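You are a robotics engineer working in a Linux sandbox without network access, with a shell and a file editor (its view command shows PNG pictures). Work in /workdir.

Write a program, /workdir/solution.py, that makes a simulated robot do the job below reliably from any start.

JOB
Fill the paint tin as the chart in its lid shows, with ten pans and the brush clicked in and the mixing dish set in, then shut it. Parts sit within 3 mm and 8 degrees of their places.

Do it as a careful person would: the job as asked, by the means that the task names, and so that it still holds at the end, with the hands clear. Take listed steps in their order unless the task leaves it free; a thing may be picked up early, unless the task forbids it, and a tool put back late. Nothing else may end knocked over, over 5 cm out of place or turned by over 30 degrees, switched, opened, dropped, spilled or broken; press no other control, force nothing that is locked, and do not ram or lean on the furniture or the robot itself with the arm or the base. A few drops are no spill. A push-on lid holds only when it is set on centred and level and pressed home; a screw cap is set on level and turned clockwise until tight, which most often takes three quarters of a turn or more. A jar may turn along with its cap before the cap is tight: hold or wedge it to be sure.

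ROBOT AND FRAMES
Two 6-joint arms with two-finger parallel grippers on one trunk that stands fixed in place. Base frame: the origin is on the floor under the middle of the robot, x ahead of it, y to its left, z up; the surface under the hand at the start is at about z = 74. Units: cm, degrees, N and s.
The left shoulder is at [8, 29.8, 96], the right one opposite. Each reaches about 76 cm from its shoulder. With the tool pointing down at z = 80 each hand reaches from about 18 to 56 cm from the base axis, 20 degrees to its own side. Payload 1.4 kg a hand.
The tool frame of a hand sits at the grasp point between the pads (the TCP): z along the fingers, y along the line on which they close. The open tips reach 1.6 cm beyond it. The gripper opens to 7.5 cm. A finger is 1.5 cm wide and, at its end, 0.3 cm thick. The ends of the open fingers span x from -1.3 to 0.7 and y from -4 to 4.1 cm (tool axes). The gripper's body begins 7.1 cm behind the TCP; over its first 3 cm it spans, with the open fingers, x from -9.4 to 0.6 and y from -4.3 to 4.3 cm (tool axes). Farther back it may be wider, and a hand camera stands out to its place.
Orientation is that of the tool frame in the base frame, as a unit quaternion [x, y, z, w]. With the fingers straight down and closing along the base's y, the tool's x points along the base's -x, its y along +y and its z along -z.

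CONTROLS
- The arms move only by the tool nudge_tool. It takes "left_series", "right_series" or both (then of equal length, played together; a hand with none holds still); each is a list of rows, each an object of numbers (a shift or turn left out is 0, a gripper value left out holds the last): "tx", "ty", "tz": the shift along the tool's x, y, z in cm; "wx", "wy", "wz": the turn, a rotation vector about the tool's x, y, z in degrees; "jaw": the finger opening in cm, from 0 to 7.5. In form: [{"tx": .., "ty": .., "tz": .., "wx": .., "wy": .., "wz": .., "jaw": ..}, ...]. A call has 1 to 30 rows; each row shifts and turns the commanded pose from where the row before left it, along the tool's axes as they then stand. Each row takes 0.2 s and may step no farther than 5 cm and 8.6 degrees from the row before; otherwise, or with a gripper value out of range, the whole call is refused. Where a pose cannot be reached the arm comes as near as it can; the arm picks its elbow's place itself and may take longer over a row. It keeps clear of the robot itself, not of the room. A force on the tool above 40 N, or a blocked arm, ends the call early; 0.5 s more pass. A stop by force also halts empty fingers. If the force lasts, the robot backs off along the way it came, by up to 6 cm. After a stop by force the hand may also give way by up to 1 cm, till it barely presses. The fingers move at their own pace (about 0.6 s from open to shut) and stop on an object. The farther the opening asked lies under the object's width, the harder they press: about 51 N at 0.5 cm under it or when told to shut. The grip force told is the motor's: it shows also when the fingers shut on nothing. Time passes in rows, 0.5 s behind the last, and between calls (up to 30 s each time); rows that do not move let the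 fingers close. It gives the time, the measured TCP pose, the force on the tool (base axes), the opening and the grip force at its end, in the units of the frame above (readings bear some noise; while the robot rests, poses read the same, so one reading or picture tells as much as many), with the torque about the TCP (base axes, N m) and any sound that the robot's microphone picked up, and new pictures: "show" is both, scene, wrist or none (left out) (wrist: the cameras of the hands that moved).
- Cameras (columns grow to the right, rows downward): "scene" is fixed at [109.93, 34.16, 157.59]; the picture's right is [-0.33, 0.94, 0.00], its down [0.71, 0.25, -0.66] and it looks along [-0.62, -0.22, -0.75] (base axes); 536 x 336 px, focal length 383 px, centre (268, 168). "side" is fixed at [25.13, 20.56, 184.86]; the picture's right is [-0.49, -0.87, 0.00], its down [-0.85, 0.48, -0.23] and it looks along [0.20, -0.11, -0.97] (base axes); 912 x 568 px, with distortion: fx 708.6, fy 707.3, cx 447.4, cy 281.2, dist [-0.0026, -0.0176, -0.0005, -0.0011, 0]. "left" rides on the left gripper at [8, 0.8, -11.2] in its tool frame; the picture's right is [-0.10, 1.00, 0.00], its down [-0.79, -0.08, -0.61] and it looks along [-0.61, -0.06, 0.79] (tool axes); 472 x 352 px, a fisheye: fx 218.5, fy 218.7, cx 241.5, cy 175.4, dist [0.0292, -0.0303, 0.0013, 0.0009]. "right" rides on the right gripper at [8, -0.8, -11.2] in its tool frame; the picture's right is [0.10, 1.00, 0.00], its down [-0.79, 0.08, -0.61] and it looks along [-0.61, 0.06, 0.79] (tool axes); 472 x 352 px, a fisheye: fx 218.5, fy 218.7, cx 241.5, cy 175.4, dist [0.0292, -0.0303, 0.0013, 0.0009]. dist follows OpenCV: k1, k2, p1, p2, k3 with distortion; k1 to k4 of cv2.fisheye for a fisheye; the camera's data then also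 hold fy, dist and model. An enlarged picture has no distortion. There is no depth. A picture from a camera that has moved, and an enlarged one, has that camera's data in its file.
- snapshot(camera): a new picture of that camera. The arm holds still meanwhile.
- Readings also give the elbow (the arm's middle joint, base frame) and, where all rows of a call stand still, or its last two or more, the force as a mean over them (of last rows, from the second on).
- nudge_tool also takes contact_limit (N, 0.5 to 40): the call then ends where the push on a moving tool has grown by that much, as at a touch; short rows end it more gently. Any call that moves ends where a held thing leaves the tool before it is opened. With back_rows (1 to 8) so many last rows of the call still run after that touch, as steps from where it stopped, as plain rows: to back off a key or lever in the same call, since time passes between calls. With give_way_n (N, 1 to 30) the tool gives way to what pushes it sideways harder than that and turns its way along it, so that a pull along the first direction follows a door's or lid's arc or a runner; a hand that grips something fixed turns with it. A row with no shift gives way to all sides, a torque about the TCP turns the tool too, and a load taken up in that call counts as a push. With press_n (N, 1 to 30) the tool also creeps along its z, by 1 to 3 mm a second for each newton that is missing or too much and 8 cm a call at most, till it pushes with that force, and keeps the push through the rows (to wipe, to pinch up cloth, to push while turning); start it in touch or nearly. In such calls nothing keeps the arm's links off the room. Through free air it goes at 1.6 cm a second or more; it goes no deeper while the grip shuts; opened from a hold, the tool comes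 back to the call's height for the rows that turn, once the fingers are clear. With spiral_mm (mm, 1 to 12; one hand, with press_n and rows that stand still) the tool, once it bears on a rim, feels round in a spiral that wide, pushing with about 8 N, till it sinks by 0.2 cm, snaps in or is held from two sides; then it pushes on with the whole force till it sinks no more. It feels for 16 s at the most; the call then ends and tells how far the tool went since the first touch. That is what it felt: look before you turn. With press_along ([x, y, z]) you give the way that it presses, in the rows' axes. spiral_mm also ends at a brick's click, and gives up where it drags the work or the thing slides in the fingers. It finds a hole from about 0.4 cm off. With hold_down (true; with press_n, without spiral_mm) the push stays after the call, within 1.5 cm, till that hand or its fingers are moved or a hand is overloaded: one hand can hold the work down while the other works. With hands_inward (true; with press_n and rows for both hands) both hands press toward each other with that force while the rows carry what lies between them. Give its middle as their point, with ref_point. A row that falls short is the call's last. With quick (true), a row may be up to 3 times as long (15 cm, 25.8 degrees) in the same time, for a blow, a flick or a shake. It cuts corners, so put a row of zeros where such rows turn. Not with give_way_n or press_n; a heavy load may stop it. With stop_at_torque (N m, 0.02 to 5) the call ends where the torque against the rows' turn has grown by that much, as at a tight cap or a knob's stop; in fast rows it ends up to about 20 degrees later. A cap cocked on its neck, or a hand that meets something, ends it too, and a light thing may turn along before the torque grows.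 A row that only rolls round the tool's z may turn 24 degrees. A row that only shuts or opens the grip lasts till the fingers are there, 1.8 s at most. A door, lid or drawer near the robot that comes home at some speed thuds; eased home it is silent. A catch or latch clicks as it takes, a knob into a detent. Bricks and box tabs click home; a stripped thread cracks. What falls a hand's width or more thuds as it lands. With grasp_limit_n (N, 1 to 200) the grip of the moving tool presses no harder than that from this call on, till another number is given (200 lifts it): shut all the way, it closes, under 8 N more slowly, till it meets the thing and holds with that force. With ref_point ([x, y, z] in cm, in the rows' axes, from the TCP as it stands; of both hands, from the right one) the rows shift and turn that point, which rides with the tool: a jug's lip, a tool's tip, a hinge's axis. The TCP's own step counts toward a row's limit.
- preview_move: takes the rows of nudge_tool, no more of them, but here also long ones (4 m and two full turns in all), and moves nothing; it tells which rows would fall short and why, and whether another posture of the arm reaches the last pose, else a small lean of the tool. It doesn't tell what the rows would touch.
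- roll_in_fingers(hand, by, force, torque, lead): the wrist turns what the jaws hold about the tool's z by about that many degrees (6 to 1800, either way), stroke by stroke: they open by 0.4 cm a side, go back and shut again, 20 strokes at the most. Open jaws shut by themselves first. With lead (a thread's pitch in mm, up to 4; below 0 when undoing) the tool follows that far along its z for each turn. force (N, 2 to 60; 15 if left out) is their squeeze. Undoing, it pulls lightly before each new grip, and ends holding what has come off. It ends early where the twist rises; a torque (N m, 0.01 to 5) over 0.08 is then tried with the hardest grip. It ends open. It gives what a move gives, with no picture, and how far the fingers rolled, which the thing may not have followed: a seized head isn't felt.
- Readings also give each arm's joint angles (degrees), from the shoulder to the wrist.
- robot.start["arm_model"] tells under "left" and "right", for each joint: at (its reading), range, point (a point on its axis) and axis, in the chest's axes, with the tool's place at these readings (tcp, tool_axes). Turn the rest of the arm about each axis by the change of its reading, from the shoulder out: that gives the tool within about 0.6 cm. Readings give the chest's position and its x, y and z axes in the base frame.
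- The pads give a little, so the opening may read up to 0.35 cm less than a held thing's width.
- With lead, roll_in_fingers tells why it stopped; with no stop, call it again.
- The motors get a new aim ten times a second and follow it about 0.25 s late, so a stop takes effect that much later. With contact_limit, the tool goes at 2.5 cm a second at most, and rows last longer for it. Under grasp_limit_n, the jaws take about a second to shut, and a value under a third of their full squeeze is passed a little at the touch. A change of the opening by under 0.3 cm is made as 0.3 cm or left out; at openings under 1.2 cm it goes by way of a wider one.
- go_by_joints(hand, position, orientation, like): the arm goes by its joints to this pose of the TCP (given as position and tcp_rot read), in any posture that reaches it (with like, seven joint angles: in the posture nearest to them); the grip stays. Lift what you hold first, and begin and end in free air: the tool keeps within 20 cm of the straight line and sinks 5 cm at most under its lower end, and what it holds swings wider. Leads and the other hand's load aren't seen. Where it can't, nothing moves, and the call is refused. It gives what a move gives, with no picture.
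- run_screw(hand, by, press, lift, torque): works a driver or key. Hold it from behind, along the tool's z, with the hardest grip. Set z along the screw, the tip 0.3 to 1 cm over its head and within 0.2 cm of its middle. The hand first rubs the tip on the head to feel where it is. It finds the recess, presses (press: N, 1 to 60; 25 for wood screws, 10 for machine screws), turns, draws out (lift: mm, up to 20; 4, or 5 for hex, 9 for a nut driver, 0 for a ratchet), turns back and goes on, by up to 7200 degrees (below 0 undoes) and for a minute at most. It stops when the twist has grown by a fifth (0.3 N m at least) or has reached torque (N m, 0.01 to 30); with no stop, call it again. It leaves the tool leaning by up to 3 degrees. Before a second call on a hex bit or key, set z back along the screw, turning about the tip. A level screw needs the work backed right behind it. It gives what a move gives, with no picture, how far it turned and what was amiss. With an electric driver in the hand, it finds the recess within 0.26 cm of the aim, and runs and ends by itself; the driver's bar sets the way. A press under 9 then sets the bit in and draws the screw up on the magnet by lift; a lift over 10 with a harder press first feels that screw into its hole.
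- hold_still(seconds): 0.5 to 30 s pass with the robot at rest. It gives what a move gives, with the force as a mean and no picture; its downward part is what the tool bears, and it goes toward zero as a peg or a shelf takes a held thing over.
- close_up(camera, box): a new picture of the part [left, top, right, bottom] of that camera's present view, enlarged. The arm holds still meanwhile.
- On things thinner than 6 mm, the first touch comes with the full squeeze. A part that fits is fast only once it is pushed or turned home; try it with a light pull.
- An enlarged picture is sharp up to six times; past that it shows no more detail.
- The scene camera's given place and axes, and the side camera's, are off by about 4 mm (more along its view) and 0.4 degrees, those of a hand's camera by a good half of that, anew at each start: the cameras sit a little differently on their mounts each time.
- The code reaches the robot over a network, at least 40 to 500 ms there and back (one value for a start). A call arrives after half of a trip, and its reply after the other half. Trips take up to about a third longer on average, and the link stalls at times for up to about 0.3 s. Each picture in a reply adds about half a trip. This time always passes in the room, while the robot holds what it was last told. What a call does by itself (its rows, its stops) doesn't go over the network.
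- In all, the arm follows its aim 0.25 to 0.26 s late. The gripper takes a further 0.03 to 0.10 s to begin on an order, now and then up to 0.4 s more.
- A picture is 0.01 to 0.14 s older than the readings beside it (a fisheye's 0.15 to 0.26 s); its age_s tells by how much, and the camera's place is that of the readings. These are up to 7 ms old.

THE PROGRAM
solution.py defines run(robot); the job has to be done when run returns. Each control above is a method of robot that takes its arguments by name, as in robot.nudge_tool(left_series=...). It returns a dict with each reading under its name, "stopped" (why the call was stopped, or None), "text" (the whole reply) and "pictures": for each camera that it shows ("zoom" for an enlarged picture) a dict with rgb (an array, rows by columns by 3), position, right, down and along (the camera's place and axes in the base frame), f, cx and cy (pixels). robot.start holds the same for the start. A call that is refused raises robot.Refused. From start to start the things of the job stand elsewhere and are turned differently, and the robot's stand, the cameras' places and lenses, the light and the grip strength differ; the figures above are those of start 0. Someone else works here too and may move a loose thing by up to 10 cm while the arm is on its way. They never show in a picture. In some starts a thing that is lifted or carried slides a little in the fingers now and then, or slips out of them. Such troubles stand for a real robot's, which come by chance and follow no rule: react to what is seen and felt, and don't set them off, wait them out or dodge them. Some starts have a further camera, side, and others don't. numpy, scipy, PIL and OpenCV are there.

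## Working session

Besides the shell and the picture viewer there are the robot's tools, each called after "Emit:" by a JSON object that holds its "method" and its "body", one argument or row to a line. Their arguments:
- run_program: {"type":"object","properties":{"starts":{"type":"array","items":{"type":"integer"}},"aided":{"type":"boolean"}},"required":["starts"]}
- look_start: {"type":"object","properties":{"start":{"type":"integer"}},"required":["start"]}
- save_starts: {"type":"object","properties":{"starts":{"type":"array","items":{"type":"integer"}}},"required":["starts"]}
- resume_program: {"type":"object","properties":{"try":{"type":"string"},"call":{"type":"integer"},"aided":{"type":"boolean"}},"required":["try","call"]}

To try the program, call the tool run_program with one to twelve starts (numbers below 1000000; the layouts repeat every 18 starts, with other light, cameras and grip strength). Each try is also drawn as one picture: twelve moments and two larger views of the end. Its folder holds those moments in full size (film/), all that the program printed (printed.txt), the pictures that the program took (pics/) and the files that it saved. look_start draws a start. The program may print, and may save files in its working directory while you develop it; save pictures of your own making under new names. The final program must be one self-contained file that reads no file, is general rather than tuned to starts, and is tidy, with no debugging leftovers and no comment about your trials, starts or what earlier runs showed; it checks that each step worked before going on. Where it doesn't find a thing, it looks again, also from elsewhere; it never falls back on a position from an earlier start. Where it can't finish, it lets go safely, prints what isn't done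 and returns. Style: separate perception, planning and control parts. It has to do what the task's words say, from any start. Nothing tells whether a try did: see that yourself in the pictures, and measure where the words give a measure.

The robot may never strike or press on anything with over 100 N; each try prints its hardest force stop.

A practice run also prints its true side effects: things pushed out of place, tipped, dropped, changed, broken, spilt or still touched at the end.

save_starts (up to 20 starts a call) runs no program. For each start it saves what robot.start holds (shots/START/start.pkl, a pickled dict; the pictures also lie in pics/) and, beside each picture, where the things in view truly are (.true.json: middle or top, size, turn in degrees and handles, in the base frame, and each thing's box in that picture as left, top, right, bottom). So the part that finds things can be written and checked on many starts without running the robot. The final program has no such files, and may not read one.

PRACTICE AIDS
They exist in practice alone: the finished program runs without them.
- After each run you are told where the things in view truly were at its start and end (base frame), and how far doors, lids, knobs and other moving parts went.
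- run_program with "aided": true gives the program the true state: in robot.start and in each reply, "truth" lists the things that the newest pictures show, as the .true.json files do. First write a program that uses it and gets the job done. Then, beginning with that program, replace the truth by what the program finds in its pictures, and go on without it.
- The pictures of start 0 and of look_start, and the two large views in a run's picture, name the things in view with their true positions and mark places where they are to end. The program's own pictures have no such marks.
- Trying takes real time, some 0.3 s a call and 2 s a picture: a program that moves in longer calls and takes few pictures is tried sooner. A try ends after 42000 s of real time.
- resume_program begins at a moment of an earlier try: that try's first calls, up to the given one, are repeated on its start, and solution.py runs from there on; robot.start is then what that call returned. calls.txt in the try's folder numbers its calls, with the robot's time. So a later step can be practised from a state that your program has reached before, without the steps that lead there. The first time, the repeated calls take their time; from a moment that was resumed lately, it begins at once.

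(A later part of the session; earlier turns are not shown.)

```bash
cd /workdir && cat src/m_arm.py src/n_hand.py src/p_survey.py
```

```text
# =============================================================================
# Control: one arm
# =============================================================================

ROW_SHIFT, ROW_TURN, CALL_ROWS = 4.5, 8.0, 30

# Per joint: how far friction keeps it from its aim (degrees) and its stiffness (N cm a degree).
PLAY = np.array([0.4, 1.15, 0.65, 0.8, 0.8, 0.6])
STIFFNESS = np.array([140.0, 140.0, 140.0, 17.5, 17.5, 17.5])
SHOULDER = np.eye(6)[1]


def line_between(a, b, shift_step, turn_step=ROW_TURN):
    """Poses from a (left out) to b, on a straight line."""
    run, swing = b[:3, 3] - a[:3, 3], turn_vector(a[:3, :3].T @ b[:3, :3])
    count = max(1, int(np.ceil(max(length(run) / shift_step, length(swing) / turn_step))))
    return [pose(a[:3, :3] @ turn(swing * t), a[:3, 3] + run * t)
            for t in np.arange(1, count + 1) / count]


class Arm:
    """Moves one arm through absolute poses and keeps its newest readings."""

    def __init__(self, robot, side):
        self.robot, self.side = robot, side
        self.kin = Kinematics(robot.start, side)
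        self.sounds = []
        self._note(robot.start)
        self.command = self.tool.copy()
        self.lag, self.landings = np.zeros(6), 0

    def _note(self, reply):
        side = self.side
        self.reply = reply
        self.tool = pose(Rotation.from_quat(reply[side + "_tcp_rot"]).as_matrix(), reply[side + "_position"])
        self.jaw, self.squeeze = reply[side + "_grip_width"], reply[side + "_gripper_force"]
        self.force = np.array(reply[side + "_contact_force"])
        self.sounds += [line for line in reply.get("text", "").splitlines() if line.startswith("heard")]

    @property
    def joints(self):
        return self.kin.solve(self.tool)

    def heard(self, *words):
        """Whether one of these sounds was picked up since this was last asked."""
        sounds, self.sounds = " ".join(self.sounds), []
        return any(word in sounds for word in words)

    def play(self, poses, jaw=None, **options):
        """Command the poses, a row each. False if the robot stopped early."""
        rows, last = [], self.command
        for target in poses:
            for m in line_between(last, target, ROW_SHIFT):
                row = dict(zip(("tx", "ty", "tz", "wx", "wy", "wz"), map(float, step_between(last, m))))
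                rows.append(row if jaw is None else {**row, "jaw": float(jaw)})
                last = m
        for first in range(0, len(rows), CALL_ROWS):
            series = {self.side + "_series": rows[first:first + CALL_ROWS]}
            self._note(self.robot.nudge_tool(**series, **options))
            if self.reply["stopped"] or "out of reach" in self.reply["text"]:
                self.command = self.tool.copy()
                return False
        self.command = last
        return True

    def play_joints(self, path, **options):
        path = np.clip(path, self.kin.low + 0.5, self.kin.high - 0.5)
        return self.play([self.kin.forward(joints) for joints in path], **options)

    def glide(self, target, step=3.5, **options):
        return self.play(line_between(self.command, target, step) + [target], **options)

    def grip(self, jaw, **options):
        return self.play([self.command], jaw=jaw, **options)

    def route(self, target, fence):
        """Poses through free air to a target: by the joints, at evenly changing height, inside the fence."""
        ends = np.array([self.command, target])
        start, end = self.kin.solve(ends)
        count = int(np.ceil(max(length(ends[1, :3, 3] - ends[0, :3, 3]) / 3.2, np.abs(end - start).max() / 6.5, 1)))
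        path = []
        for t in np.arange(1, count) / count:
            tool = self.kin.forward(start + t * (end - start))
            tool[2, 3] = ends[:, 2, 3] @ [1 - t, t]
            if fence is not None:
                excess = beyond_fence(fence, tool) - beyond_fence(fence, ends).max()
                tool[:3, 3] -= fence[0] * np.clip(excess, 0.0, 10.0 * np.sin(np.pi * t))
            path.append(tool)
        return path + [target] * 2

    def travel(self, target, fence=None, **options):
        """Go through free air to a pose; after a stop, go on from a little higher and nearer."""
        for _ in range(3):
            arrived = self.play(self.route(target, fence), **options)
            if arrived or not self.reply["stopped"]:
                break
            inward = unit((self.kin.shoulder - self.tool[:3, 3]) * [1, 1, 0])
            self.glide(pose(position=2.0 * (UP + inward)) @ self.tool, step=1.0)
        self.resync()
        return arrived

    def resync(self):
        """Name the commanded pose outright, so that the rows' rounding does not add up."""
        try:
            self._note(self.robot.go_by_joints(
                hand=self.side, position=self.command[:3, 3].tolist(),
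                orientation=Rotation.from_matrix(self.command[:3, :3]).as_quat().tolist(),
                like=np.insert(self.kin.solve(self.command), 2, 0.0).tolist()))
            stopped = self.reply["stopped"]
        except self.robot.Refused:
            stopped = True
        if stopped:
            self.command = self.tool.copy()
        self.landings = min(self.landings, 1)

    def land(self, target, rise, **options):
        """Come down onto a pose so that each joint arrives from one side, its friction made up for."""
        if not self.kin.reaches(target):
            return False
        goal = self.kin.solve(target)
        jacobian = self.kin.jacobian(goal)
        way = np.array([1.0, -1.0, -1.0, 1.0, -np.sign(jacobian[:, 0] @ jacobian[:, 4]) or 1.0, 1.0])
        lead = way * (2 * PLAY + [0.5, 1, 1, 1.5, 1.2, 1.5])
        lead[1] = rise / jacobian[2, 1] - 2 * PLAY[1]
        end = goal - way * PLAY + self.lag
        haste = np.array([3, 1, 3, 1.5, 3, 3])
        path = [end + lead * [0, 1, 0, 0, 0, 0]] * 2 + [end + lead] * 3
        path += [end + lead * np.clip(1 - t * haste, 0, 1) for t in (1 / 3, 2 / 3, 1, 1)]
        arrived = self.play_joints(path, **options)
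        miss = self.joints - goal
        if arrived and np.abs(miss).max() < 2.5:
            self.landings += 1
            self.lag = np.clip(self.lag - miss / min(self.landings, 5), -2.0, 2.0)
        return arrived

    def swung(self, joints, drop):
        """The joints after the shoulder alone has lowered the tool by so much."""
        joints = np.array(joints)
        joints[1] += drop / -self.kin.jacobian(joints)[2, 1]
        return joints

    def aim(self, target, height, **options):
        """Hover at a height from which the shoulder alone would lower the tool to a pose."""
        return self.land(self.kin.forward(self.swung(self.kin.solve(target), -height)), 1.2, **options)

    def sunk_to(self, target):
        """Where the tool would be if the shoulder alone lowered it to the height of a pose."""
        joints = self.joints
        for _ in range(2):
            joints = self.swung(joints, (self.kin.forward(joints) - target)[2, 3])
        return self.kin.forward(joints)

    def sink(self, drop, pace=0.5):
        """Lower the tool, or raise it, by the shoulder alone, while friction holds the other joints."""
        end = self.swung(self.joints, drop) + self.lag + SHOULDER * PLAY * np.sign(drop)
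        run = SHOULDER * (self.kin.solve(self.command) - end)
        return self.play_joints([end + run * t for t in np.linspace(1, 0, int(abs(drop) / pace) + 3)[1:]] + [end])

    def feel_down(self, most):
        """Lower the tool until it rests on something."""
        top = self.tool[2, 3]
        while top - self.tool[2, 3] < most:
            height = self.tool[2, 3]
            if not self.sink(1.0) or height - self.tool[2, 3] < 0.35:
                return True
        return False

    def press(self, direction, point, forces):
        """Push with a point that is in touch, a row for each force, bending each joint by its share."""
        joints = self.joints
        give = np.degrees(self.kin.jacobian(joints, point).T @ direction) / STIFFNESS
        return self.play_joints([joints + self.lag + SHOULDER * PLAY + give * force for force in forces])

    def relax(self):
        """Stop pushing, without moving."""
        return self.play_joints([self.joints + self.lag] * 2)

    def rise(self, height):
        """Lift the tool straight up from where it is."""
        start = self.kin.forward(self.joints + self.lag)
        path = self.kin.solve([shift(z=z) @ start for z in np.linspace(0, height, int(height / 1.3) + 2)[1:]])
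        if not self.play_joints(np.vstack([path, path[-1]]) - SHOULDER * PLAY):
            self.glide(shift(z=height) @ self.tool)
            self.resync()

    def follow(self, poses, **options):
        """Go along a smooth path, each joint aimed ahead by as much as friction holds it back."""
        path = self.kin.solve([self.tool] + list(poses))
        ahead = PLAY * np.tanh(np.gradient(path, axis=0) / 0.15)
        return self.play_joints((path + ahead + self.lag)[1:], **options)
# =============================================================================
# Control: an arm with its camera and fingers
# =============================================================================

FULL_GRIP = 200


class Hand(Arm):
    """An arm that also takes pictures, each placed where the arm's readings put its camera."""

    def __init__(self, robot, side):
        super().__init__(robot, side)
        self.lens = View(robot.start["pictures"][side])
        self.given_mount = self.mount = inverse(self.tool) @ self.lens.pose
        self.outward = 1.0 if side == "left" else -1.0
        self.partner, self.parked = None, False

    def station(self, azimuth, radius, height, tilt):
        """A pose in the air in front of the shoulder; the azimuth counts away from the other arm."""
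        azimuth *= self.outward
        place = self.kin.shoulder + radius * turn([0, 0, azimuth])[:, 0]
        return pose(hand_turn(azimuth, tilt), [*place[:2], height])

    def park(self, fence=None):
        if not self.parked:
            self.parked = self.travel(self.station(38, 24, 100, 0), fence)

    def go(self, target, fence=None, **options):
        """Travel to a pose, once the other arm is out of the way."""
        self.partner.park(fence)
        self.parked = False
        return self.travel(target, fence, **options)

    @property
    def holding(self):
        return self.jaw > 0.5 and self.squeeze > 3.0

    def let_go(self, room):
        """Stop pushing, open the fingers by so much and draw them up."""
        self.relax()
        self.grip(min(self.jaw + room, 7.5))
        self.sink(-1.2)
        self.rise(HOVER - 1.2)

    def free(self):
        """Put down what the fingers still hold, and lift them clear."""
        if not self.parked:
            if self.holding:
                self.feel_down(30.0)
            self.let_go(1.4)
            self.grip(7.5, grasp_limit_n=FULL_GRIP)

    def _view(self, picture):
        view = View(picture)
        self.tool = view.pose @ inverse(self.given_mount)
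        view.pose = self.tool @ self.mount
        cover_hand(view, self.tool, self.jaw, 0.12)
        dbg('view', view)
        return view

    def look(self):
        return self._view(self.robot.snapshot(camera=self.side)["pictures"][self.side])

    def zoom(self, point, half):
        """An enlarged picture of what lies within half (cm) of a point."""
        lens = self.lens
        lens.pose = self.tool @ self.mount
        reach = np.clip(half * lens.focal[0] / length(point - lens.position), 8, lens.size.min() / 2 - 1)
        middle = np.clip(lens.project(point), reach, lens.size - reach)
        box = [int(round(v)) for v in (*(middle - reach), *(middle + reach))]
        return self._view(self.robot.close_up(camera=self.side, box=box)["pictures"]["zoom"])

    def calibrate(self):
        """Find the camera's place on the hand from a picture of the fingers."""
        for azimuth, height in ((15, 96), (0, 90), (30, 92), (-15, 94)):
            self.go(self.station(azimuth, 26, height, 0), jaw=3.4)
            self.play([self.command] * 2, show="wrist")
            self.given_mount = self.mount = inverse(self.tool) @ View(self.reply["pictures"][self.side]).pose
            view = self.zoom(apply(self.tool, [0, 0, 0.5]), 3.6)
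            fit = fit_fingers(view, self.tool, self.jaw)
            dbg('fingers', fit.share, step_between(self.tool, fit.pose)[:3])
            if fit.share > 0.68:
                self.mount = inverse(fit.pose) @ view.pose
                return


def make_hands(robot):
    left, right = Hand(robot, "left"), Hand(robot, "right")
    left.partner, right.partner = right, left
    right.park()
    return left, right


def nearest_hand(hands, place):
    return min(hands, key=lambda hand: length(place - hand.kin.shoulder))
# =============================================================================
# Control: looking for things
# =============================================================================

# Hand (0 left, 1 right), azimuth and tilt of the poses from which the table is surveyed.
STATIONS = [(0, 10, 17), (0, -25, 17), (1, -25, 17), (1, 10, 17), (0, 45, 17), (0, 80, 17), (0, 75, -8),
            (0, 25, -8), (0, -25, -8), (1, -55, 17), (1, -25, -8), (1, 25, -8)]


def visit_stations(hands, scene):
    """Go to each station in turn, and give the hand that is there."""
    for index, azimuth, tilt in STATIONS:
        hand = hands[index]
        hand.go(hand.station(azimuth, *((34, 103) if tilt > 0 else (26, 97)), tilt), scene.fence, jaw=7.5)
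        yield hand


def survey_tin(hands, scene):
    """Find the open tin and read its chart."""
    readings = []
    for hand in visit_stations(hands, scene):
        view = hand.look()
        ahead = view.position + 17.0 * unit(view.pose[:3, 2] * [1, 1, 0])
        rough = search_tin(view, shift(*(ahead[:2] - [0, 5.9]), TABLE_Z + 0.8), 24.0, np.arange(0, 360, 8), 0.5)
        view = hand.zoom(apply(rough, [0, 5.9, 0]), 16.0)
        fit = find_tin(view, rough, 8.0, scene.chart)
        dbg('tin', fit and (fit.share, fit.count, fit.pose[:3, 3]))
        if fit is not None:
            readings.append(chart_costs(view, fit))
            scene.tin, scene.raised = fit.pose, fit.extra[0]
            scene.chart = scene.chart or read_chart(readings)
            if scene.chart:
                return True
    return False


def see_tin(hand, scene, held=None):
    """Measure the tin anew from where the hand is. False if it is not in sight."""
    view = hand.look()
    if held is not None:
        cover_solid(view, apply(hand.tool, held.corners), 0.15)
    fit = track_tin(view, scene.tin, scene.raised, scene.chart)
    dbg('see tin', fit and (fit.share, fit.count, step_between(scene.tin, fit.pose), fit.extra))
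    if fit is not None:
        scene.tin, scene.raised = fit.pose, fit.extra[0]
    return fit is not None


def examine(hand, scene, done, least, wanted, tin_too=False):
    """Look closely at the spots in view, the plainest first, until done() holds."""
    checked = []
    for place, strength in find_spots(hand.look()):
        if done() or strength < least or len(checked) >= 14:
            break
        if (wanted(place) and (tin_too or not scene.on_tin(place, 1.0))
                and all(length(place - other) > 3.5 for other in checked)):
            checked.append(place)
            parts = find_parts(hand.zoom(place, 7.5), place)
            dbg('spot', place, strength, [(part.name, part.share) for part in parts])
            scene.absorb(parts, tin_too)
    return checked


def survey_parts(hands, scene, done):
    """Search the table from all stations, more finely each round, until done() holds."""
    checked = []

    def wanted(place):
        in_reach = min(length((place - hand.kin.shoulder)[:2]) for hand in hands) < 73.0 and place[0] > 5.0
        return (in_reach and length((place - hand.tool[:3, 3])[:2]) < 42.0
                and all(part.distance(place) > 2.0 for part in scene.loose if part.name != "blank")
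                and sum(length(place - other) < 2.5 for other in checked) < tries)

    for least, tries, stations in ((5.0, 1, 5), (2.3, 2, None), (1.6, 3, None)):
        for hand in itertools.islice(visit_stations(hands, scene), stations):
            checked += examine(hand, scene, done, least, wanted)
            if done():
                return True
        if tries > 1 and any(part.name == "blank" and abs(part.pose[2, 2]) < 0.6 for part in scene.loose):
            break
    return False


def look_out(hand, place):
    """A pose from which the hand's camera overlooks the surroundings of a place."""
    offset = (place - hand.kin.shoulder)[:2]
    azimuth = heading(offset) * hand.outward
    radius = np.clip(length(offset) - 6.0, 22.0, 48.0)
    return hand.station(azimuth, radius, 93.0, np.interp(radius, (22.0, 48.0), (-5.0, 20.0)))


def search_near(hand, scene, name, place):
    """Look for a part round the place where it was lost, also on the tin."""
    for side in (0.0, 12.0, -12.0):
        hand.go(look_out(hand, place + side * unit(np.cross(UP, place - hand.kin.shoulder))), scene.fence, jaw=7.5)
        if length((place - scene.tin[:3, 3])[:2]) < 28.0:
            see_tin(hand, scene)
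        for tin_too in (False, True):
            examine(hand, scene, lambda: scene.get(name) is not None, 2.0,
                    lambda spot: length((spot - place)[:2]) < 16.0 and scene.on_tin(spot, 1.0) == tin_too, tin_too)
        if scene.get(name) is not None:
            return True
    return False


def glances(hands, scene):
    """Overlook the tin from straight ahead, then from either side; gives the hand each time."""
    middle = apply(scene.tin, [0, 3.0, 0])
    hand = nearest_hand(hands, middle)
    for side in (0.0, 10.0, -10.0):
        place = middle + side * unit(np.cross(UP, middle - hand.kin.shoulder))
        hand.go(shift(z=2.0) @ look_out(hand, place), scene.fence, jaw=7.5)
        yield hand


def look_round_tin(hands, scene):
    """Measure the tin anew, and take in what lies near it. False if it is nowhere to be found."""
    middle = apply(scene.tin, [0, 5.9, 0])
    hand = nearest_hand(hands, middle)
    hand.go(look_out(hand, middle), scene.fence, jaw=7.5)
    if not see_tin(hand, scene):
        return survey_tin(hands, scene)
    examine(hand, scene, lambda: False, 3.5, lambda spot: scene.on_tin(spot, 12.0)
            and all(part.distance(spot) > 2.0 for part in scene.loose))
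    return True
```

```bash
cd /workdir && cat src/q_parts.py src/w_run.py
```

```text
# =============================================================================
# Control: taking a part, seating it, putting it down
# =============================================================================

RIB_HEIGHT, ON_CLIPS = 0.35, 0.12
CLICKS = ("snap", "click")


def hover_over(hand, scene, part, direct):
    """Look at a part from above its best grasp. Gives the part, the grasp and whether it is direct."""
    _, grasp, _ = plan_grasp(hand.kin, scene, within_reach(hand.kin, scene, part), direct)
    for _ in range(4):
        above = shift(z=HOVER) @ within_reach(hand.kin, scene, part).pose @ grasp.tool
        hand.go(above, scene.fence, jaw=grasp.opening)
        view = hand.zoom(part.position, 4.0 + part.half[1])
        seen = [other for other in find_parts(view, part.position) if other.apart(part.position) < 9.0]
        same = [other for other in seen if other.name == part.name
                or (part.name == "blank" or other.name == "blank" and not part.upright)
                and other.apart(part.position) < 2.5]
        found = min(same, key=lambda other: other.apart(part.position), default=None) or refit_lying(view, part)
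        dbg('hover', part.name, [(p.name, p.share) for p in seen], found and step_between(part.pose, found.pose))
        scene.forget(part)
        scene.absorb(seen)
        if found is None or not same and part.half is PAN_HALF and paint_name(view, found.pose) != part.name:
            return None
        part = found
        scene.forget(part)
        scene.loose.append(part)
        if scene.on_tin(part.position, 4.0):
            see_tin(hand, scene)
        cost, grasp, onward = plan_grasp(hand.kin, scene, part, direct, near=hand.tool)
        dbg('plan', cost, grasp.tilt, grasp.lean, grasp.width, onward)
        gap = step_between(hand.tool, shift(z=HOVER) @ part.pose @ grasp.tool)
        if np.isfinite(cost) and length(gap[:3]) < 4.0 and length(gap[3:]) < 16.0:
            return part, grasp, onward
    return None


def approach(hand, part, grasp):
    """Bring the open fingers round a part. Gives the part as last seen; None if they do not get there."""
    hand.land(shift(z=1.2) @ part.pose @ grasp.tool, 1.5, jaw=grasp.opening)
    for looks in range(5):
        part = refit_lying(hand.zoom(part.position, 1.8 + part.half[1]), part)
        dbg('take', part and (part.share, grasp.miss(part, hand.tool), step_between(part.pose @ grasp.tool, hand.tool)))
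        if part is None or grasp.miss(part, hand.tool) < 1.1 + 0.25 * looks:
            return part
        if looks > 1 and grasp.miss(part, hand.tool) > 3.5:
            break
        for landings in range(7):
            if not hand.land(part.pose @ grasp.tool, 1.8) or grasp.miss(part, hand.tool) < 0.8 + 0.1 * landings:
                break
    return None


def approach_brush(hand, part, grasp):
    """Lower the open fingers astride the brush onto what it lies on. Gives the brush, or None."""
    def refit():
        return refit_lying(hand.zoom(part.position, 1.5 + part.half[1]), part)

    def miss():
        return grasp.miss(part, hand.sunk_to(part.pose @ grasp.tool))

    for looks in range(6):
        for _ in range(4 if looks else 1):
            if not hand.aim(part.pose @ grasp.tool, 1.3 if looks else 2.0, jaw=grasp.opening):
                return None
            if miss() < 0.5 + 0.1 * looks:
                break
        part = refit()
        dbg('aim', part and (part.share, miss(), part.position))
        if part is None:
            return None
        if looks and miss() < 0.7 + 0.1 * looks:
            hand.sink((hand.tool - part.pose @ grasp.tool)[2, 3] + 0.7)
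            part = refit()
            dbg('astride', part and (part.share, (hand.tool - part.pose @ grasp.tool)[:3, 3], miss()))
            if part is None or (hand.tool - part.pose @ grasp.tool)[2, 3] < 0.4 and miss() < 2.0:
                return part
            hand.sink(-1.5)
    return None


def lifts_tin(hand, scene, held):
    """Pull lightly at a part that is held in the tin. If the tin comes along, it is set back."""
    def height():
        see_tin(hand, scene, held)
        return np.array([hand.tool[2, 3], apply(inverse(scene.tin), hand.tool[:3, 3])[2]])

    before = height()
    hand.sink(-1.0)
    risen, freed = height() - before
    dbg('pull', risen, freed)
    if freed > 0.3 * risen:
        return False
    hand.sink(risen)
    return True


def take(hand, scene, part, grasp):
    """Close the fingers on a part and lift it. Gives the part in the tool's frame, or None."""
    part, held = (approach_brush if part.name == "brush" else approach)(hand, part, grasp), None
    if part is not None:
        tool = hand.tool
        hand.grip(0.0)
        held = in_fingers(part, hand.tool if part.name == "brush" else tool)
        dbg('gripped', hand.jaw, hand.squeeze)
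        if not grasp.width - 0.45 < hand.jaw < grasp.opening - 0.4:
            held = None
        elif scene.in_seat(part) and lifts_tin(hand, scene, held):
            held = None
            scene.seat(part.name)
        if held is None:
            hand.grip(grasp.opening)
    hand.sink(-1.0)
    hand.rise(HOVER - 1.0)
    return held


def see_held(hand, held, anew=False):
    """The held part as it now sits in the fingers; None if it is not to be made out."""
    view = hand.zoom(apply(hand.tool, held.position), 1.2 + held.half[1])
    part = refit_held(view, held.at(hand.tool @ held.pose), anew)
    dbg('held', part and (part.share, step_between(hand.tool @ held.pose, part.pose)))
    return part and part.at(inverse(hand.tool) @ part.pose)


def seat_error(scene, seat, held, tool):
    """How far a held part is from its seat, along the tin's axes; the worse of its two ends."""
    ends = np.array([[0, 1, 0], [0, -1, 0]]) * min(held.half[1], 2.0)
    errors = apply(inverse(scene.tin) @ tool @ held.pose, ends) - apply(seat, ends)
    if held.name == "brush":
        errors *= [0.7, 0.6, 1.0]
    return np.abs(errors[:, :2]).max(), errors[:, 2].mean()


def line_up(hand, scene, seat, held, anew):
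    """Hover so that lowering the shoulder alone brings the held part onto its seat.

    Gives the part as it was last seen in the fingers, and whether it is lined up.
    """
    entry = shift(z=RIB_HEIGHT) @ seat

    def miss():
        return seat_error(scene, entry, held, hand.sunk_to(scene.tin @ entry @ inverse(held.pose)))[0]

    for landings in range(22):
        if not hand.aim(scene.tin @ entry @ inverse(held.pose), 1.2 if landings else 1.6):
            break
        allowed = 0.05 + 0.004 * landings
        dbg('line up', miss())
        if landings % 7 == 0 or miss() < allowed:
            held = see_held(hand, held, anew and landings == 0) if hand.holding else None
            if held is None or not see_tin(hand, scene, held):
                break
            if miss() < allowed + 0.015:
                return held, True
    return held, False


def press_home(hand, scene, point, most):
    """Push into the tin ever harder, until a click is heard."""
    for force in range(6, most + 1, 5):
        if hand.heard(*CLICKS):
            return True
        if not hand.press(-scene.tin[:3, 2], apply(hand.tool, point), [force - 3, force - 1, force, force]):
            break
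        dbg('press', force, hand.force, hand.sounds)
    return hand.heard(*CLICKS)


def hover_over_seat(hand, scene, held):
    """Bring a held part over its seat, wherever the tin has got to. Gives the seat, or None."""
    for moves in range(4):
        cost, seat = plan_seat(hand.kin, scene, held.name, inverse(held.pose))
        above = shift(z=HOVER - 1.0) @ scene.tin @ seat @ inverse(held.pose)
        gap = step_between(hand.tool, above)
        if not np.isfinite(cost) or not hand.holding:
            break
        if moves and length(gap[:3]) < 3.5 and length(gap[3:]) < 16.0:
            return seat
        hand.go(above, scene.fence)
        if not see_tin(hand, scene, held):
            hand.go(look_out(hand, scene.tin[:3, 3]), scene.fence)
            if not see_tin(hand, scene, held):
                break
    return None


def nearer_or_farther(hand, scene, held, rise):
    """The held part, slid along the camera's line of sight until it is higher by so much."""
    ray = held.position - hand.mount[:3, 3]
    return held.at(pose(position=ray * rise / (hand.tool[:3, :3] @ ray @ scene.tin[:3, 2])) @ held.pose)


def seat_part(hand, scene, held):
    """Bring a held part into its seat and let go. Gives whether it clicked; None if it is not in."""
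    seat = hover_over_seat(hand, scene, held)
    for attempt in range(7):
        if seat is None:
            break
        held, lined_up = line_up(hand, scene, seat, held, attempt % 3 == 2)
        if held is None:
            break
        if not lined_up:
            hand.rise(2.0)
            seat = hover_over_seat(hand, scene, held) if attempt < 2 else None
            continue
        hand.heard()
        hand.sink(seat_error(scene, seat, held, hand.tool)[1] + (0.7 if held.name == "brush" else 0.3))
        see_tin(hand, scene, held)
        aside, height = seat_error(scene, seat, held, hand.tool)
        if held.name == "brush" and height < 0.55:
            dbg('on clips', aside, height)
            held = nearer_or_farther(hand, scene, held, ON_CLIPS - height)
            aside, height = seat_error(scene, seat, held, hand.tool)
        dbg('sunk', aside, height, hand.force, hand.sounds)
        clicked = hand.heard(*CLICKS)
        if clicked or aside < 0.16 and height < 0.3 or aside < 0.1:
            clicked = clicked or press_home(hand, scene, held.position, 6 if held.name == "dish" else 26)
            hand.let_go(0.45 if held.name == "brush" else 0.6)
            return clicked
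        hand.relax()
        hand.sink(-2.0)
    return None


def is_seated(hand, scene, name):
    """Whether a part is seen in its seat."""
    seat = scene.tin @ scene.seats[name]
    part = Part(name, seat @ shift(z=0.08))
    part = refit_seated(hand.zoom(part.position, 1.8 + part.half[1]), part)
    error = None if part is None else step_between(seat, part.pose)
    dbg('seated', name, part and (part.share, error))
    return part is not None and np.abs(error[:2]).max() < 0.45 and abs(error[5]) < 7.0


def poke(hands, scene, point, see, tolerance):
    """Press on a point of the tin with the shut fingertips. see(hand) measures the tin anew.

    Gives whether a click was heard.
    """
    index, poses = plan_poke([hand.kin for hand in hands], scene, [[point + UP * HOVER, point]])
    hand = hands[index]
    hand.go(scene.tin @ poses[0], scene.fence, jaw=0.0)
    hand.heard()
    see(hand)
    for landings in range(10):
        if not hand.aim(scene.tin @ poses[1], 0.9) or not see(hand):
            break
        miss = length((inverse(scene.tin) @ hand.sunk_to(scene.tin @ poses[1]) - poses[1])[:2, 3])
        dbg('poke', miss)
        if miss < tolerance:
            hand.feel_down(2.5)
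            clicked = press_home(hand, scene, [0, 0, TIP_Z], 41)
            hand.relax()
            hand.rise(HOVER)
            return clicked
    hand.rise(HOVER - 1.0)
    return hand.heard(*CLICKS)


def click_in(hands, scene, name):
    """Press from above on a part that lies in its seat, until it clicks. Gives whether it did."""
    part = Part(name, scene.seats[name])
    for offset in (-0.9, -2.4, 0.6) if name == "brush" else (0.0, 0.6, -0.6):
        point = apply(part.pose, [0, offset, 0]) + UP * (part.half[2] + 0.15)
        if poke(hands, scene, point, lambda hand: see_tin(hand, scene), 0.2 if name == "brush" else 0.3):
            return True
    return False


def set_down(hand, scene, held, holds):
    """Put a held part down on a bare place from where it can be taken better."""
    seen = []
    for lie, hold in plan_set_downs(hand.kin, [hand.kin, hand.partner.kin], scene, held.name, holds):
        beside = [shift(z=HOVER) @ lie @ shift(x=side * held.half[1]) @ hold for side in (-1.2, 1.2)]
        hand.go(min(beside, key=hand.kin.strain), scene.fence)
        view = hand.look()
        cover_solid(view, apply(hand.tool, held.corners), 0.4)
        seen.append((clutter(view, held.at(lie)), lie, hold))
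        dbg('clutter', seen[-1][0], lie[:3, 3])
        if seen[-1][0] < 0.3 or not hand.holding:
            break
    _, lie, hold = min(seen, key=lambda option: option[0])
    hand.go(shift(z=HOVER) @ lie @ hold, scene.fence)
    if not hand.holding:
        return
    hand.land(shift(z=-3.0) @ hand.command, 1.2)
    hand.feel_down(5.0)
    place = hand.tool @ inverse(hold)
    dbg('set down', place[:3, 3], hand.force)
    hand.let_go(1.6)
    scene.loose.append(held.at(place))


def place_part(hands, scene, part):
    """One attempt to bring a part to its seat, or nearer to it."""
    hand = min(hands, key=lambda hand: plan_grasp(hand.kin, scene, within_reach(hand.kin, scene, part))[0])
    plan = hover_over(hand, scene, part, True)
    if plan is None:
        search_near(hand, scene, part.name, part.position)
        return
    part, grasp, direct = plan
    if part.name not in (*scene.seats, "blank"):
        return
    held = take(hand, scene, part, grasp)
    if held is None:
        scene.failures.append(part.pose @ grasp.tool)
        return
    scene.forget(part)
    if part.name == "brush" and scene.rest is None:
        scene.rest = part.position
    clicked = seat_part(hand, scene, held) if direct else None
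    if clicked is not None:
        seen = see_tin(hand, scene) and is_seated(hand, scene, part.name)
        if seen and not clicked and part.name != "dish":
            clicked = click_in(hands, scene, part.name)
        dbg('DONE', part.name, seen, clicked)
        if clicked or seen and part.name == "dish":
            scene.seat(part.name)
            return
    elif hand.holding:
        hand.rise(2.0)
        set_down(hand, scene, held, [inverse(held.pose)] if part.upright else righting_holds(grasp))
    if scene.get(part.name) is None:
        scene.lost_at[part.name] = hand.tool[:3, 3]
        search_near(hand, scene, part.name, hand.tool[:3, 3])
# =============================================================================
# The job
# =============================================================================


def find_part(hands, scene, name):
    """The part of this name, sought ever more widely if it is not known; or None."""
    if scene.get(name) is None:
        look_round_tin(hands, scene)
        middle = scene.tin[:3, 3]
        if not search_near(nearest_hand(hands, middle), scene, name, middle):
            survey_parts(hands, scene, lambda: scene.get(name) is not None)
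    return scene.get(name)


def fill_seat(hands, scene, name):
    """Keep at one part until it is in its seat, or is nowhere to be found."""
    kins = [hand.kin for hand in hands]
    for attempt in range(10):
        part = None if name in scene.seated else find_part(hands, scene, name) or scene.stand_in(name)
        if part is None:
            return
        dbg('PART', name, attempt, part.name, part.position)
        if seating_cost(kins, scene, name) > DETOUR_COST - 1.0:
            move_tin(hands, scene, lambda scene: filling_cost(kins, scene))
        place_part(hands, scene, part)


def check_seats(hands, scene):
    """Look over the filled tin. Parts that turn up elsewhere lose their seats; gives those seen nowhere."""
    doubtful = sorted(scene.seated)
    for hand in glances(hands, scene):
        if see_tin(hand, scene):
            doubtful = [name for name in doubtful if not is_seated(hand, scene, name)]
        dbg('CHECK', doubtful)
        if not doubtful:
            break
    unseen = []
    for name in doubtful:
        scene.seated.remove(name)
        part = find_part(hands, scene, name)
        if part is None or scene.in_seat(part):
            scene.seat(name)
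            unseen += [name] * (part is None)
    return unseen


def guarded(step, hands, *arguments):
    """Run a step. If a move is refused or a measurement breaks down, let go and give None."""
    try:
        return step(hands, *arguments)
    except (hands[0].robot.Refused, ValueError, ArithmeticError, IndexError, cv2.error) as trouble:
        dbg('TROUBLE', traceback.format_exc())
        print(f"The step {step.__name__} was broken off: {trouble}")
        for hand in hands:
            hand.free()
        return None


def take_stock(hands, scene):
    """Find the tin, its chart and the parts. False if there is nothing to work on."""
    for hand in reversed(hands):
        hand.calibrate()
    if not survey_tin(hands, scene):
        return False
    survey_parts(hands, scene, lambda: not scene.missing())
    if len(scene.missing()) == len(scene.seats):
        return False
    scene.set_fence()
    dbg('MISSING', scene.missing(), scene.fence)
    return True


def do_job(hands, scene):
    """Gives a list of what is not done."""
    if not any(guarded(take_stock, hands, scene) for _ in range(2)):
        return ["the open tin and its parts were not found"]
    for _ in range(3):
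        for name in scene.seats:
            guarded(fill_seat, hands, scene, name)
        unseen = guarded(check_seats, hands, scene) or []
        undone = [f"{name} is not in its place" for name in scene.seats if name not in scene.seated]
        dbg('FILLED', undone, unseen)
        if not undone:
            break
    else:
        return undone + ["the lid is left open"]
    if not any(guarded(shut_lid, hands, scene) for _ in range(2)):
        undone.append("the lid was not heard and seen to shut")
    return undone + [f"{name} was put in, but was not seen there in the end" for name in unseen]


def run(robot):
    hands, scene = make_hands(robot), Scene()
    undone = do_job(hands, scene)
    for hand in hands:
        hand.park(scene.fence)
    print("Not done: " + "; ".join(undone) + "." if undone else "The tin is filled and shut.")
```

```bash
cd /workdir && cat src/e_parts.py src/g_scene.py
```

```text
# =============================================================================
# Perception: finding the parts and telling their colours
# =============================================================================

# Each paint's colour as a share of the white beside it.
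PAINTS = {"yellow": (1.0, 0.85, 0.14), "orange": (1.0, 0.55, 0.14), "red": (0.86, 0.12, 0.17),
          "pink": (0.98, 0.46, 0.73), "purple": (0.5, 0.23, 0.71), "blue": (0.18, 0.36, 0.8),
          "teal": (0.08, 0.69, 0.72), "green": (0.26, 0.66, 0.15), "brown": (0.54, 0.3, 0.12),
          "black": (0.13, 0.13, 0.14), "grey": (0.62, 0.65, 0.68), "white": (1.0, 1.0, 0.98)}
GLARES = np.linspace(0.0, 0.75, 16)[:, None] ** 2


class Part:
    """A part as last seen. A pan whose paint is not in sight has the name "blank"."""

    def __init__(self, name, part_pose, share=1.0, half=None):
        self.name, self.pose, self.share = name, part_pose, share
        self.half = {"dish": DISH_HALF, "brush": BRUSH_HALF}.get(name, PAN_HALF) if half is None else half

    @property
    def position(self):
        return self.pose[:3, 3]

    @property
    def corners(self):
        return apply(self.pose, box_corners(self.half))

    @property
    def upright(self):
        return self.pose[2, 2] > 0.62

    def at(self, part_pose):
        return Part(self.name, part_pose, self.share, self.half)

    def apart(self, place):
        """The level distance of the part's middle from a place."""
        return length((self.position - place)[:2])

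    def distance(self, points):
        """How far points are from the part's box."""
        outside = np.abs(apply(inverse(self.pose), points)) - self.half
        return np.linalg.norm(np.maximum(outside, 0.0), axis=-1)


def colour_costs(colour):
    """How badly each paint explains a colour, allowing for shade and for glare that pales it."""
    costs = []
    for paint in PAINTS.values():
        options = np.sqrt((1.0 - GLARES) * np.square(paint) + GLARES)
        gains = options @ colour / np.sum(options ** 2, 1)
        misses = np.linalg.norm(options * gains[:, None] - colour, axis=1)
        costs.append(np.min((misses / 0.06) ** 2 + (np.log(gains + 1e-3) / 0.12) ** 2
                            + 2.5 * np.log1p(GLARES[:, 0] / 0.08)))
    return np.array(costs)


def face_points(half_x, half_y, z):
    x, y = np.meshgrid(np.linspace(-half_x, half_x, 5), np.linspace(-half_y, half_y, 7))
    return np.column_stack([x.ravel(), y.ravel(), np.full(x.size, z)])


def paint_name(view, pan):
    """The name of the paint in a pan at this pose."""
    paint = np.median(view.colours(view.project(apply(pan, face_points(0.55, 1.1, 0.47)))), 0)
    rim = np.concatenate([np.linspace(a, b, 8) for a, b, _ in rectangle_sides([0, 0, 0.5], 0.9, 1.45, 0.2)])
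    white = view.colours(view.project(apply(pan, rim)))
    white = white[np.argsort(white.sum(1))[len(white) // 2:]].mean(0)
    return list(PAINTS)[int(np.argmin(colour_costs(paint / np.maximum(white, 1.0))))]


def chart_costs(view, fit):
    """For each of CELLS, how badly each paint explains its patch in the lid; None if out of sight."""
    costs = []
    for x, y in CELLS:
        patch = fit.pose @ lid_frame(fit.extra[0]) @ shift(x, LID_Y + y, CHART_Z)
        inside = apply(patch, face_points(0.55, 1.2, 0.0))
        beside = apply(patch @ shift(y=np.sign(y) * 2.05), face_points(0.6, 0.05, 0.0))
        seen = view.in_sight(inside), view.in_sight(beside)
        if min(seen[0].mean(), seen[1].mean()) < 0.4:
            costs.append(None)
            continue
        colour, white = (np.median(view.colours(view.project(points[keep])), 0)
                         for points, keep in zip((inside, beside), seen))
        costs.append(colour_costs(colour / np.maximum(white, 1.0)))
    return costs


def read_chart(readings):
    """The paint that the chart shows for each of CELLS, from chart_costs of views; None if unclear."""
    costs = [[cost for cost in cell if cost is not None] for cell in zip(*readings)]
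    if not all(costs):
        return None
    costs = np.array([np.min(cell, 0) for cell in costs])
    cells, paints = linear_sum_assignment(costs)
    return [list(PAINTS)[i] for i in paints] if costs[cells, paints].max() < 25 else None


def shows_chart(view, fit, chart):
    """Whether most patches in sight have the colours that they should have at this fit."""
    if chart is None:
        return True
    agree = [list(PAINTS)[int(cost.argmin())] == name
             for name, cost in zip(chart, chart_costs(view, fit)) if cost is not None]
    return sum(agree) >= 0.5 * len(agree)


def paint_outlines(view, scale):
    """Corners of four-sided patches, as large as a pan's paint, that a white rim encloses."""
    white = cv2.GaussianBlur(view.rgb.min(axis=2), (0, 0), 0.7).astype(np.float32)
    size = int(0.8 * scale) | 1
    white /= cv2.blur(cv2.dilate(white, np.ones((size, size))), (size, size)) + 1.0
    rgb = cv2.GaussianBlur(view.rgb, (0, 0), 0.7).astype(np.float32)
    greyness = rgb.min(axis=2) / (rgb.max(axis=2) + 15.0)
    masks = [white < level for level in (0.35, 0.45, 0.55, 0.65, 0.73, 0.8, 0.87)]
    masks += [greyness < level for level in (0.35, 0.5, 0.65)]
    found = []
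    for mask in masks:
        for contour in cv2.findContours(mask.astype(np.uint8), cv2.RETR_LIST, cv2.CHAIN_APPROX_SIMPLE)[0]:
            area = -cv2.contourArea(contour, oriented=True)
            if not 0.6 < area / scale ** 2 < 9.0:
                continue
            hull = cv2.convexHull(contour)
            if area < 0.88 * cv2.contourArea(hull) or len(hull) < 4:
                continue
            corners = cv2.approxPolyN(hull, 4).reshape(-1, 2).astype(np.float32)
            if (area > 0.88 * cv2.contourArea(corners) and view.shows(corners).all()
                    and all(length(corners.mean(0) - c.mean(0)) > 0.1 * scale for c in found)):
                found.append(corners)
    return found


def poses_from_outline(view, corners):
    """The poses of a pan that put its paint's corners at these pixels."""
    rays = view.rays(corners)
    ahead = unit(rays.mean(0))
    across = unit(np.cross(view.pose[:3, 1], ahead))
    camera = pose(np.column_stack([across, np.cross(ahead, across), ahead]), view.position)
    rays = rays @ camera[:3, :3]
    flat = rays[:, :2] / rays[:, 2:]
    if cv2.contourArea(flat.astype(np.float32), oriented=True) > 0:
        flat = flat[::-1]
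    model = np.array([[1, 1, 0], [-1, 1, 0], [-1, -1, 0], [1, -1, 0]]) * np.r_[PAINT_HALF, 0]
    poses = []
    for first in (0, 1):
        _, turns, shifts, _ = cv2.solvePnPGeneric(model, np.roll(flat, first, 0), np.eye(3), None,
                                                  flags=cv2.SOLVEPNP_IPPE)
        poses += [camera @ pose(cv2.Rodrigues(r)[0], t.ravel()) @ shift(z=-PAN_HALF[2])
                  for r, t in zip(turns, shifts) if np.isfinite(r).all()]
    return poses


def fit_block(view, model, guess, reaches=(0.15, 0.1, 0.06, 0.04, 0.03)):
    return fit_edges([(view, model)], guess, [1, 1, 1, 15, 15, 15], reaches)


def at_height(view, part_pose, height):
    """Whether a part's distance suits a part that lies at about this height."""
    return abs(part_pose[2, 3] - height) < 1.0 + 0.09 * length(part_pose[:3, 3] - view.position)


def find_pans(view, near):
    """The pans whose paint shows in an enlarged picture of the surroundings of a point."""
    parts = []
    for corners in paint_outlines(view, view.scale_at(near)):
        fits = [fit_block(view, pan_edges, guess) for guess in poses_from_outline(view, corners)
                if abs(guess[2, 3] - near[2]) < 0.25 * length(near - view.position)]
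        parts += [Part(paint_name(view, fit.pose), fit.pose, fit.share + 0.1 * (fit.pose[2, 2] - 1))
                  for fit in fits if fit.count > 60 and at_height(view, fit.pose, near[2])]
    return best_apart([part for part in parts if part.share > 0.55])


def best_apart(parts):
    """Of parts that claim the same place, the ones that fit best."""
    kept = []
    for part in sorted(parts, key=lambda part: -part.share):
        if all(part.apart(other.position) > 1.4 for other in kept):
            kept.append(part)
    return kept


def patches(view, mask, height, least):
    """Middle, yaw of the short side and sizes of the patches of a mask, laid on a level plane."""
    found = []
    for contour in cv2.findContours(mask.astype(np.uint8), cv2.RETR_EXTERNAL, cv2.CHAIN_APPROX_SIMPLE)[0]:
        points = view.onto_plane(contour[:, 0], shift(z=height))[:, :2].astype(np.float32)
        if len(points) > 3 and cv2.contourArea(points) > least:
            middle, (a, b), yaw = cv2.minAreaRect(points)
            found.append((np.r_[middle, height], yaw if a < b else yaw + 90, min(a, b), max(a, b)))
    return found


def white_patches(view, near):
    white = cv2.GaussianBlur(view.rgb.min(axis=2), (0, 0), 1.5).astype(np.float32)
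    ground, top = np.median(white[view.cover == 0]), np.percentile(white, 99.8)
    masks = [cv2.morphologyEx((white > ground + level * (top - ground)).astype(np.uint8), cv2.MORPH_OPEN,
                              np.ones((5, 5))) for level in (0.3, 0.6)]
    return [patch for mask in masks for patch in patches(view, mask, near[2] + 0.3, 1.2)]


COARSE = (0.7, 0.5, 0.35, 0.2, 0.1, 0.06, 0.04)


def dish_sights(view, dish):
    """The view for the dish's border, and with its light tones spread out for the wells."""
    top = np.percentile(view.sample(view.whiteness, view.project(apply(dish, face_points(1.3, 4.0, 0.55)))), 85)
    light = view.in_channel((view.whiteness / max(top, 0.05) - 0.55) / 0.5)
    return [(view, dish_edges), (light, lambda eye, _: WELL_EDGES)]


def fit_dish(view, guess, spread=(1, 1, 1, 5, 5, 10), reaches=COARSE):
    border = fit_edges([(view, dish_edges)], guess, spread, reaches[:-2])
    return fit_edges(dish_sights(view, border.pose), border.pose, spread, (0.2, 0.12, 0.08, 0.05))


def find_dish(view, near):
    """The dish, as a list of one or none."""
    fits = [fit_dish(view, pose(turn([0, 0, yaw]), middle - 0.3 * UP))
            for middle, yaw, short, long in white_patches(view, near) if 7.0 < long < 11.0 and 2.0 < short < 5.5]
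    return best_apart([Part("dish", fit.pose, fit.share) for fit in fits
                       if fit.share > 0.6 and fit.count > 90 and at_height(view, fit.pose, near[2])])[:1]


LIES = [spin(x=180), spin(y=90), spin(y=-90), spin(x=90), spin(x=-90)]


def find_toppled(view, near, known):
    """Pans that lie on a side or face down, among the white patches of a picture."""
    parts = []
    for middle, yaw, short, long in white_patches(view, near):
        if long > 5.0 or any(part.distance(middle) < 0.7 for part in known):
            continue
        for lie, angle in itertools.product(LIES, (0, 90)):
            guess = pose(turn([0, 0, yaw + angle]), middle - 0.3 * UP) @ lie
            facing = unit(apply(inverse(guess), view.position))[2] > 0.2
            fit = fit_edges([(view, pan_edges if facing else pan_outline)], guess,
                            [0.7, 0.7, 0.7, 6, 6, 6], COARSE[1:])
            if fit.share > 0.7 and fit.count > 25 and at_height(view, fit.pose, near[2]):
                parts.append(Part(paint_name(view, fit.pose) if facing else "blank", fit.pose, fit.share))
    return best_apart(parts)


def brush_sights(view):
    """The view measured by the handle's red, the ferrule's gold and the hair's brown, each with its edges."""
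    r, g, b = np.moveaxis(view.rgb.astype(np.float32), 2, 0)
    red = (r - 2.2 * g + 0.8 * np.minimum(b, g)) / (r + 20) / 0.6
    gold = (g - 0.5 * r - 0.8 * b) / (g + 30) / 0.25 + 0.3
    brown = 1.0 - b / (np.percentile(b, 85) + 10.0)
    return [(view.in_channel(red), handle_edges), (view.in_channel(gold), ferrule_edges),
            (view.in_channel(gold).uncovered(), ferrule_ends), (view.in_channel(brown), hair_edges)]


def fit_brush(sights, guess, spread, reaches):
    return fit_edges(sights, guess, [*np.multiply(spread, [1, 1, 1, 1, 0.001, 1]), 0.05, 0.05], reaches, [0.0, 0.0])


def shows_ferrule(sights, brush):
    """Whether the handle's red gives way to gold where this pose of the brush has its ferrule."""
    red, gold = sights[0][0], sights[1][0]
    points = np.concatenate([apply(brush, np.outer(np.linspace(2.1, 3.2, 8), ALONG) + [x, 0, 0]) for x in (-0.2, 0, 0.2)])
    pixels = red.project(points)[red.in_sight(points)]
    return (len(pixels) > 7 and np.median(red.sample(red.whiteness, pixels)) < 0.4
            and np.percentile(gold.sample(gold.whiteness, pixels), 65) > 0.5)


def find_brush(view, near):
    """The brush, as a list of one or none."""
    sights = brush_sights(view)
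    size = int(0.35 * view.scale_at(near)) | 1
    red = cv2.morphologyEx((sights[0][0].whiteness > 0.5).astype(np.uint8), cv2.MORPH_CLOSE, np.ones((size, size)))
    parts = []
    for middle, yaw, short, long in patches(view, red, near[2] + 0.4, 1.5):
        if 2.2 * short < long < 10.0 and short < 1.8:
            for flip, back in itertools.product((0, 180), (1.85 - long / 2, long / 2 - 5.2)):
                guess = pose(turn([0, 0, yaw + flip]), middle) @ shift(y=-back)
                fit = fit_brush(sights, guess, [1.5, 1.5, 1.5, 3, 3, 8], (1.2, 0.9) + COARSE)
                if fit.share > 0.6 and shows_ferrule(sights, fit.pose) and at_height(view, fit.pose, near[2] + 0.4):
                    parts.append(Part("brush", fit.pose, fit.share))
    return sorted(parts, key=lambda part: -part.share)[:1]


def find_parts(view, near):
    """All the parts in an enlarged picture of the surroundings of a point."""
    parts = find_dish(view, near) + find_brush(view, near)
    parts += [pan for pan in find_pans(view, near) if all(part.distance(pan.position) > 0.3 for part in parts)]
    return parts + find_toppled(view, near, parts)


def find_spots(view):
    """Places on the table where something small stands out from its ground, the plainest first."""
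    cell, span = 0.3, 45.0
    plane = shift(*view.position[:2], LYING_Z)
    image, seen = view.plan_view(plane, (-span, span), (-span, span), cell)
    lab = cv2.cvtColor(image, cv2.COLOR_RGB2LAB)
    ground = cv2.medianBlur(lab, 27).astype(np.float32)
    change = lab - ground
    change[..., 0] *= np.where(change[..., 0] > 0, 0.6, 0.3)
    strength = cv2.GaussianBlur(np.linalg.norm(change, axis=2), (0, 0), 1.5)
    grain = cv2.medianBlur(np.minimum(10 * strength, 255).astype(np.uint8), 35) / 10
    strength *= cv2.erode(seen.astype(np.uint8), np.ones((5, 5))) / (1.5 + grain)
    peaks = (strength == cv2.dilate(strength, np.ones((13, 13)))) & (strength > 1.5)
    rows, columns = np.nonzero(peaks)
    order = np.argsort(-strength[peaks])
    places = np.column_stack([columns * cell - span, rows * cell - span, 0 * rows])[order]
    return list(zip(apply(plane, places), strength[peaks][order]))


def clutter(view, part):
    """How sharply the ground's colour changes round a part's place. Soft shadows count for little."""
    x, y, _ = part.half + [1.8, 1.3, 0.0]
    image, seen = view.plan_view(part.pose, (-x, x), (-y, y), 0.15)
    tones = np.log(cv2.medianBlur(image, 5) + np.float32(20.0))
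    change = cv2.morphologyEx(tones, cv2.MORPH_GRADIENT, np.ones((3, 3))).max(axis=2)
    inner = cv2.erode(seen.astype(np.uint8), np.ones((7, 7))) > 0
    return float(change[inner].max()) if inner.mean() > 0.25 else np.inf
# =============================================================================
# Perception: what is known of the table
# =============================================================================


class Scene:
    """The tin, the loose parts and the parts already in the tin, as last seen."""

    def __init__(self):
        self.tin, self.raised, self.chart = None, 0.0, None
        self.loose, self.seated = [], set()
        self.fence, self.rest = None, None
        self.failures, self.lost_at = [], {}

    @property
    def seats(self):
        """Each part's pose in the tin, in the order of the leaflet: two rows, dish, brush."""
        seats = {}
        for row in (range(5), range(5, 10)):
            for i in sorted(row, key=lambda i: length(apply(self.tin, [*CELLS[i], 0])[:2])):
                seats[self.chart[i]] = shift(*CELLS[i], TIN_FLOOR + PAN_HALF[2])
        return {**seats, "dish": DISH_SEAT, "brush": BRUSH_SEAT}

    def with_tin(self, tin):
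        other = copy.copy(self)
        other.tin = tin
        return other

    def get(self, name):
        return max((part for part in self.loose if part.name == name), key=lambda part: part.share, default=None)

    def stand_in(self, name):
        """The toppled pan, its paint not in sight, that is most likely the one of this name; or None."""
        def odds(part):
            away = part.apart(self.lost_at[name]) if name in self.lost_at else 0.0
            return part.share + 0.5 * (abs(part.pose[2, 2]) < 0.6) - away / 20.0

        return max((part for part in self.loose if part.name == "blank" and name in self.chart), key=odds, default=None)

    def missing(self):
        return [name for name in self.seats if name not in self.seated and self.get(name) is None]

    def forget(self, part):
        self.loose = [other for other in self.loose if other.name != part.name or other.apart(part.position) > 3.0]

    def seat(self, name):
        self.seated.add(name)
        self.loose = [part for part in self.loose if part.name != name]

    def in_seat(self, part):
        return part.name in self.seats and part.apart((self.tin @ self.seats[part.name])[:3, 3]) < 0.6

    def on_tin(self, place, margin):
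        x, y, _ = apply(inverse(self.tin), place)
        return abs(x) < TIN_HALF[0] + margin and abs(y - TIN_HALF[1]) < 2 * TIN_HALF[1] + margin

    def absorb(self, parts, tin_too=False):
        """Take in newly seen parts; those on the tin only if asked, and never the chart's patches."""
        for part in parts:
            if part.name in self.seated or self.on_tin(part.position, 0.0) and not (
                    tin_too and part.name != "blank" and part.share > 0.75 and not self.is_patch(part)):
                continue
            if part.name == "blank" and any(other.name != "blank" and other.distance(part.position) < 1.5
                                            for other in self.loose):
                continue
            self.loose = [other for other in self.loose if other.apart(part.position) >
                          (5.0 if other.name == part.name != "blank" else 1.5 + (other.name == "blank"))]
            self.loose.append(part)

    def is_patch(self, part):
        if part.name not in self.chart:
            return False
        x, y = CELLS[self.chart.index(part.name)]
        return part.apart(apply(self.tin, [x, LID_Y + y, CHART_Z])) < 1.0 and part.share < 0.9

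    def seated_parts(self):
        return [Part(name, self.tin @ seat) for name, seat in self.seats.items() if name in self.seated]

    def obstacles(self, part):
        """Boxes that the fingers have to keep clear of when they take a part."""
        boxes = [other for other in self.loose if other.name != "blank" and other.apart(part.position) > 1.0]
        for middle in (0.0, LID_Y):
            for a, b, _ in rectangle_sides([0, middle, TIN_RIM / 2], *(TIN_HALF - 0.15), 0.0):
                half = np.abs(b - a) / 2 + [0.15, 0.15, TIN_RIM / 2]
                boxes.append(Part("wall", self.tin @ pose(position=(a + b) / 2), half=half))
        return [box for box in boxes + self.seated_parts() if box.distance(part.position) < 8.0]

    def set_fence(self):
        """Take the strip in which the parts lie as known ground; the leaflet stands beyond it."""
        points = np.concatenate([part.corners for part in self.loose if part.name in self.seats])[:, :2]
        middle, (a, b), angle = cv2.minAreaRect(points.astype(np.float32))
        normal = turn([0, 0, angle + 90 * (a > b)])[:, 0]
        normal *= np.sign(normal[:2] @ middle)
        self.fence = normal, float(np.max(points @ normal[:2])) + 1.5
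```

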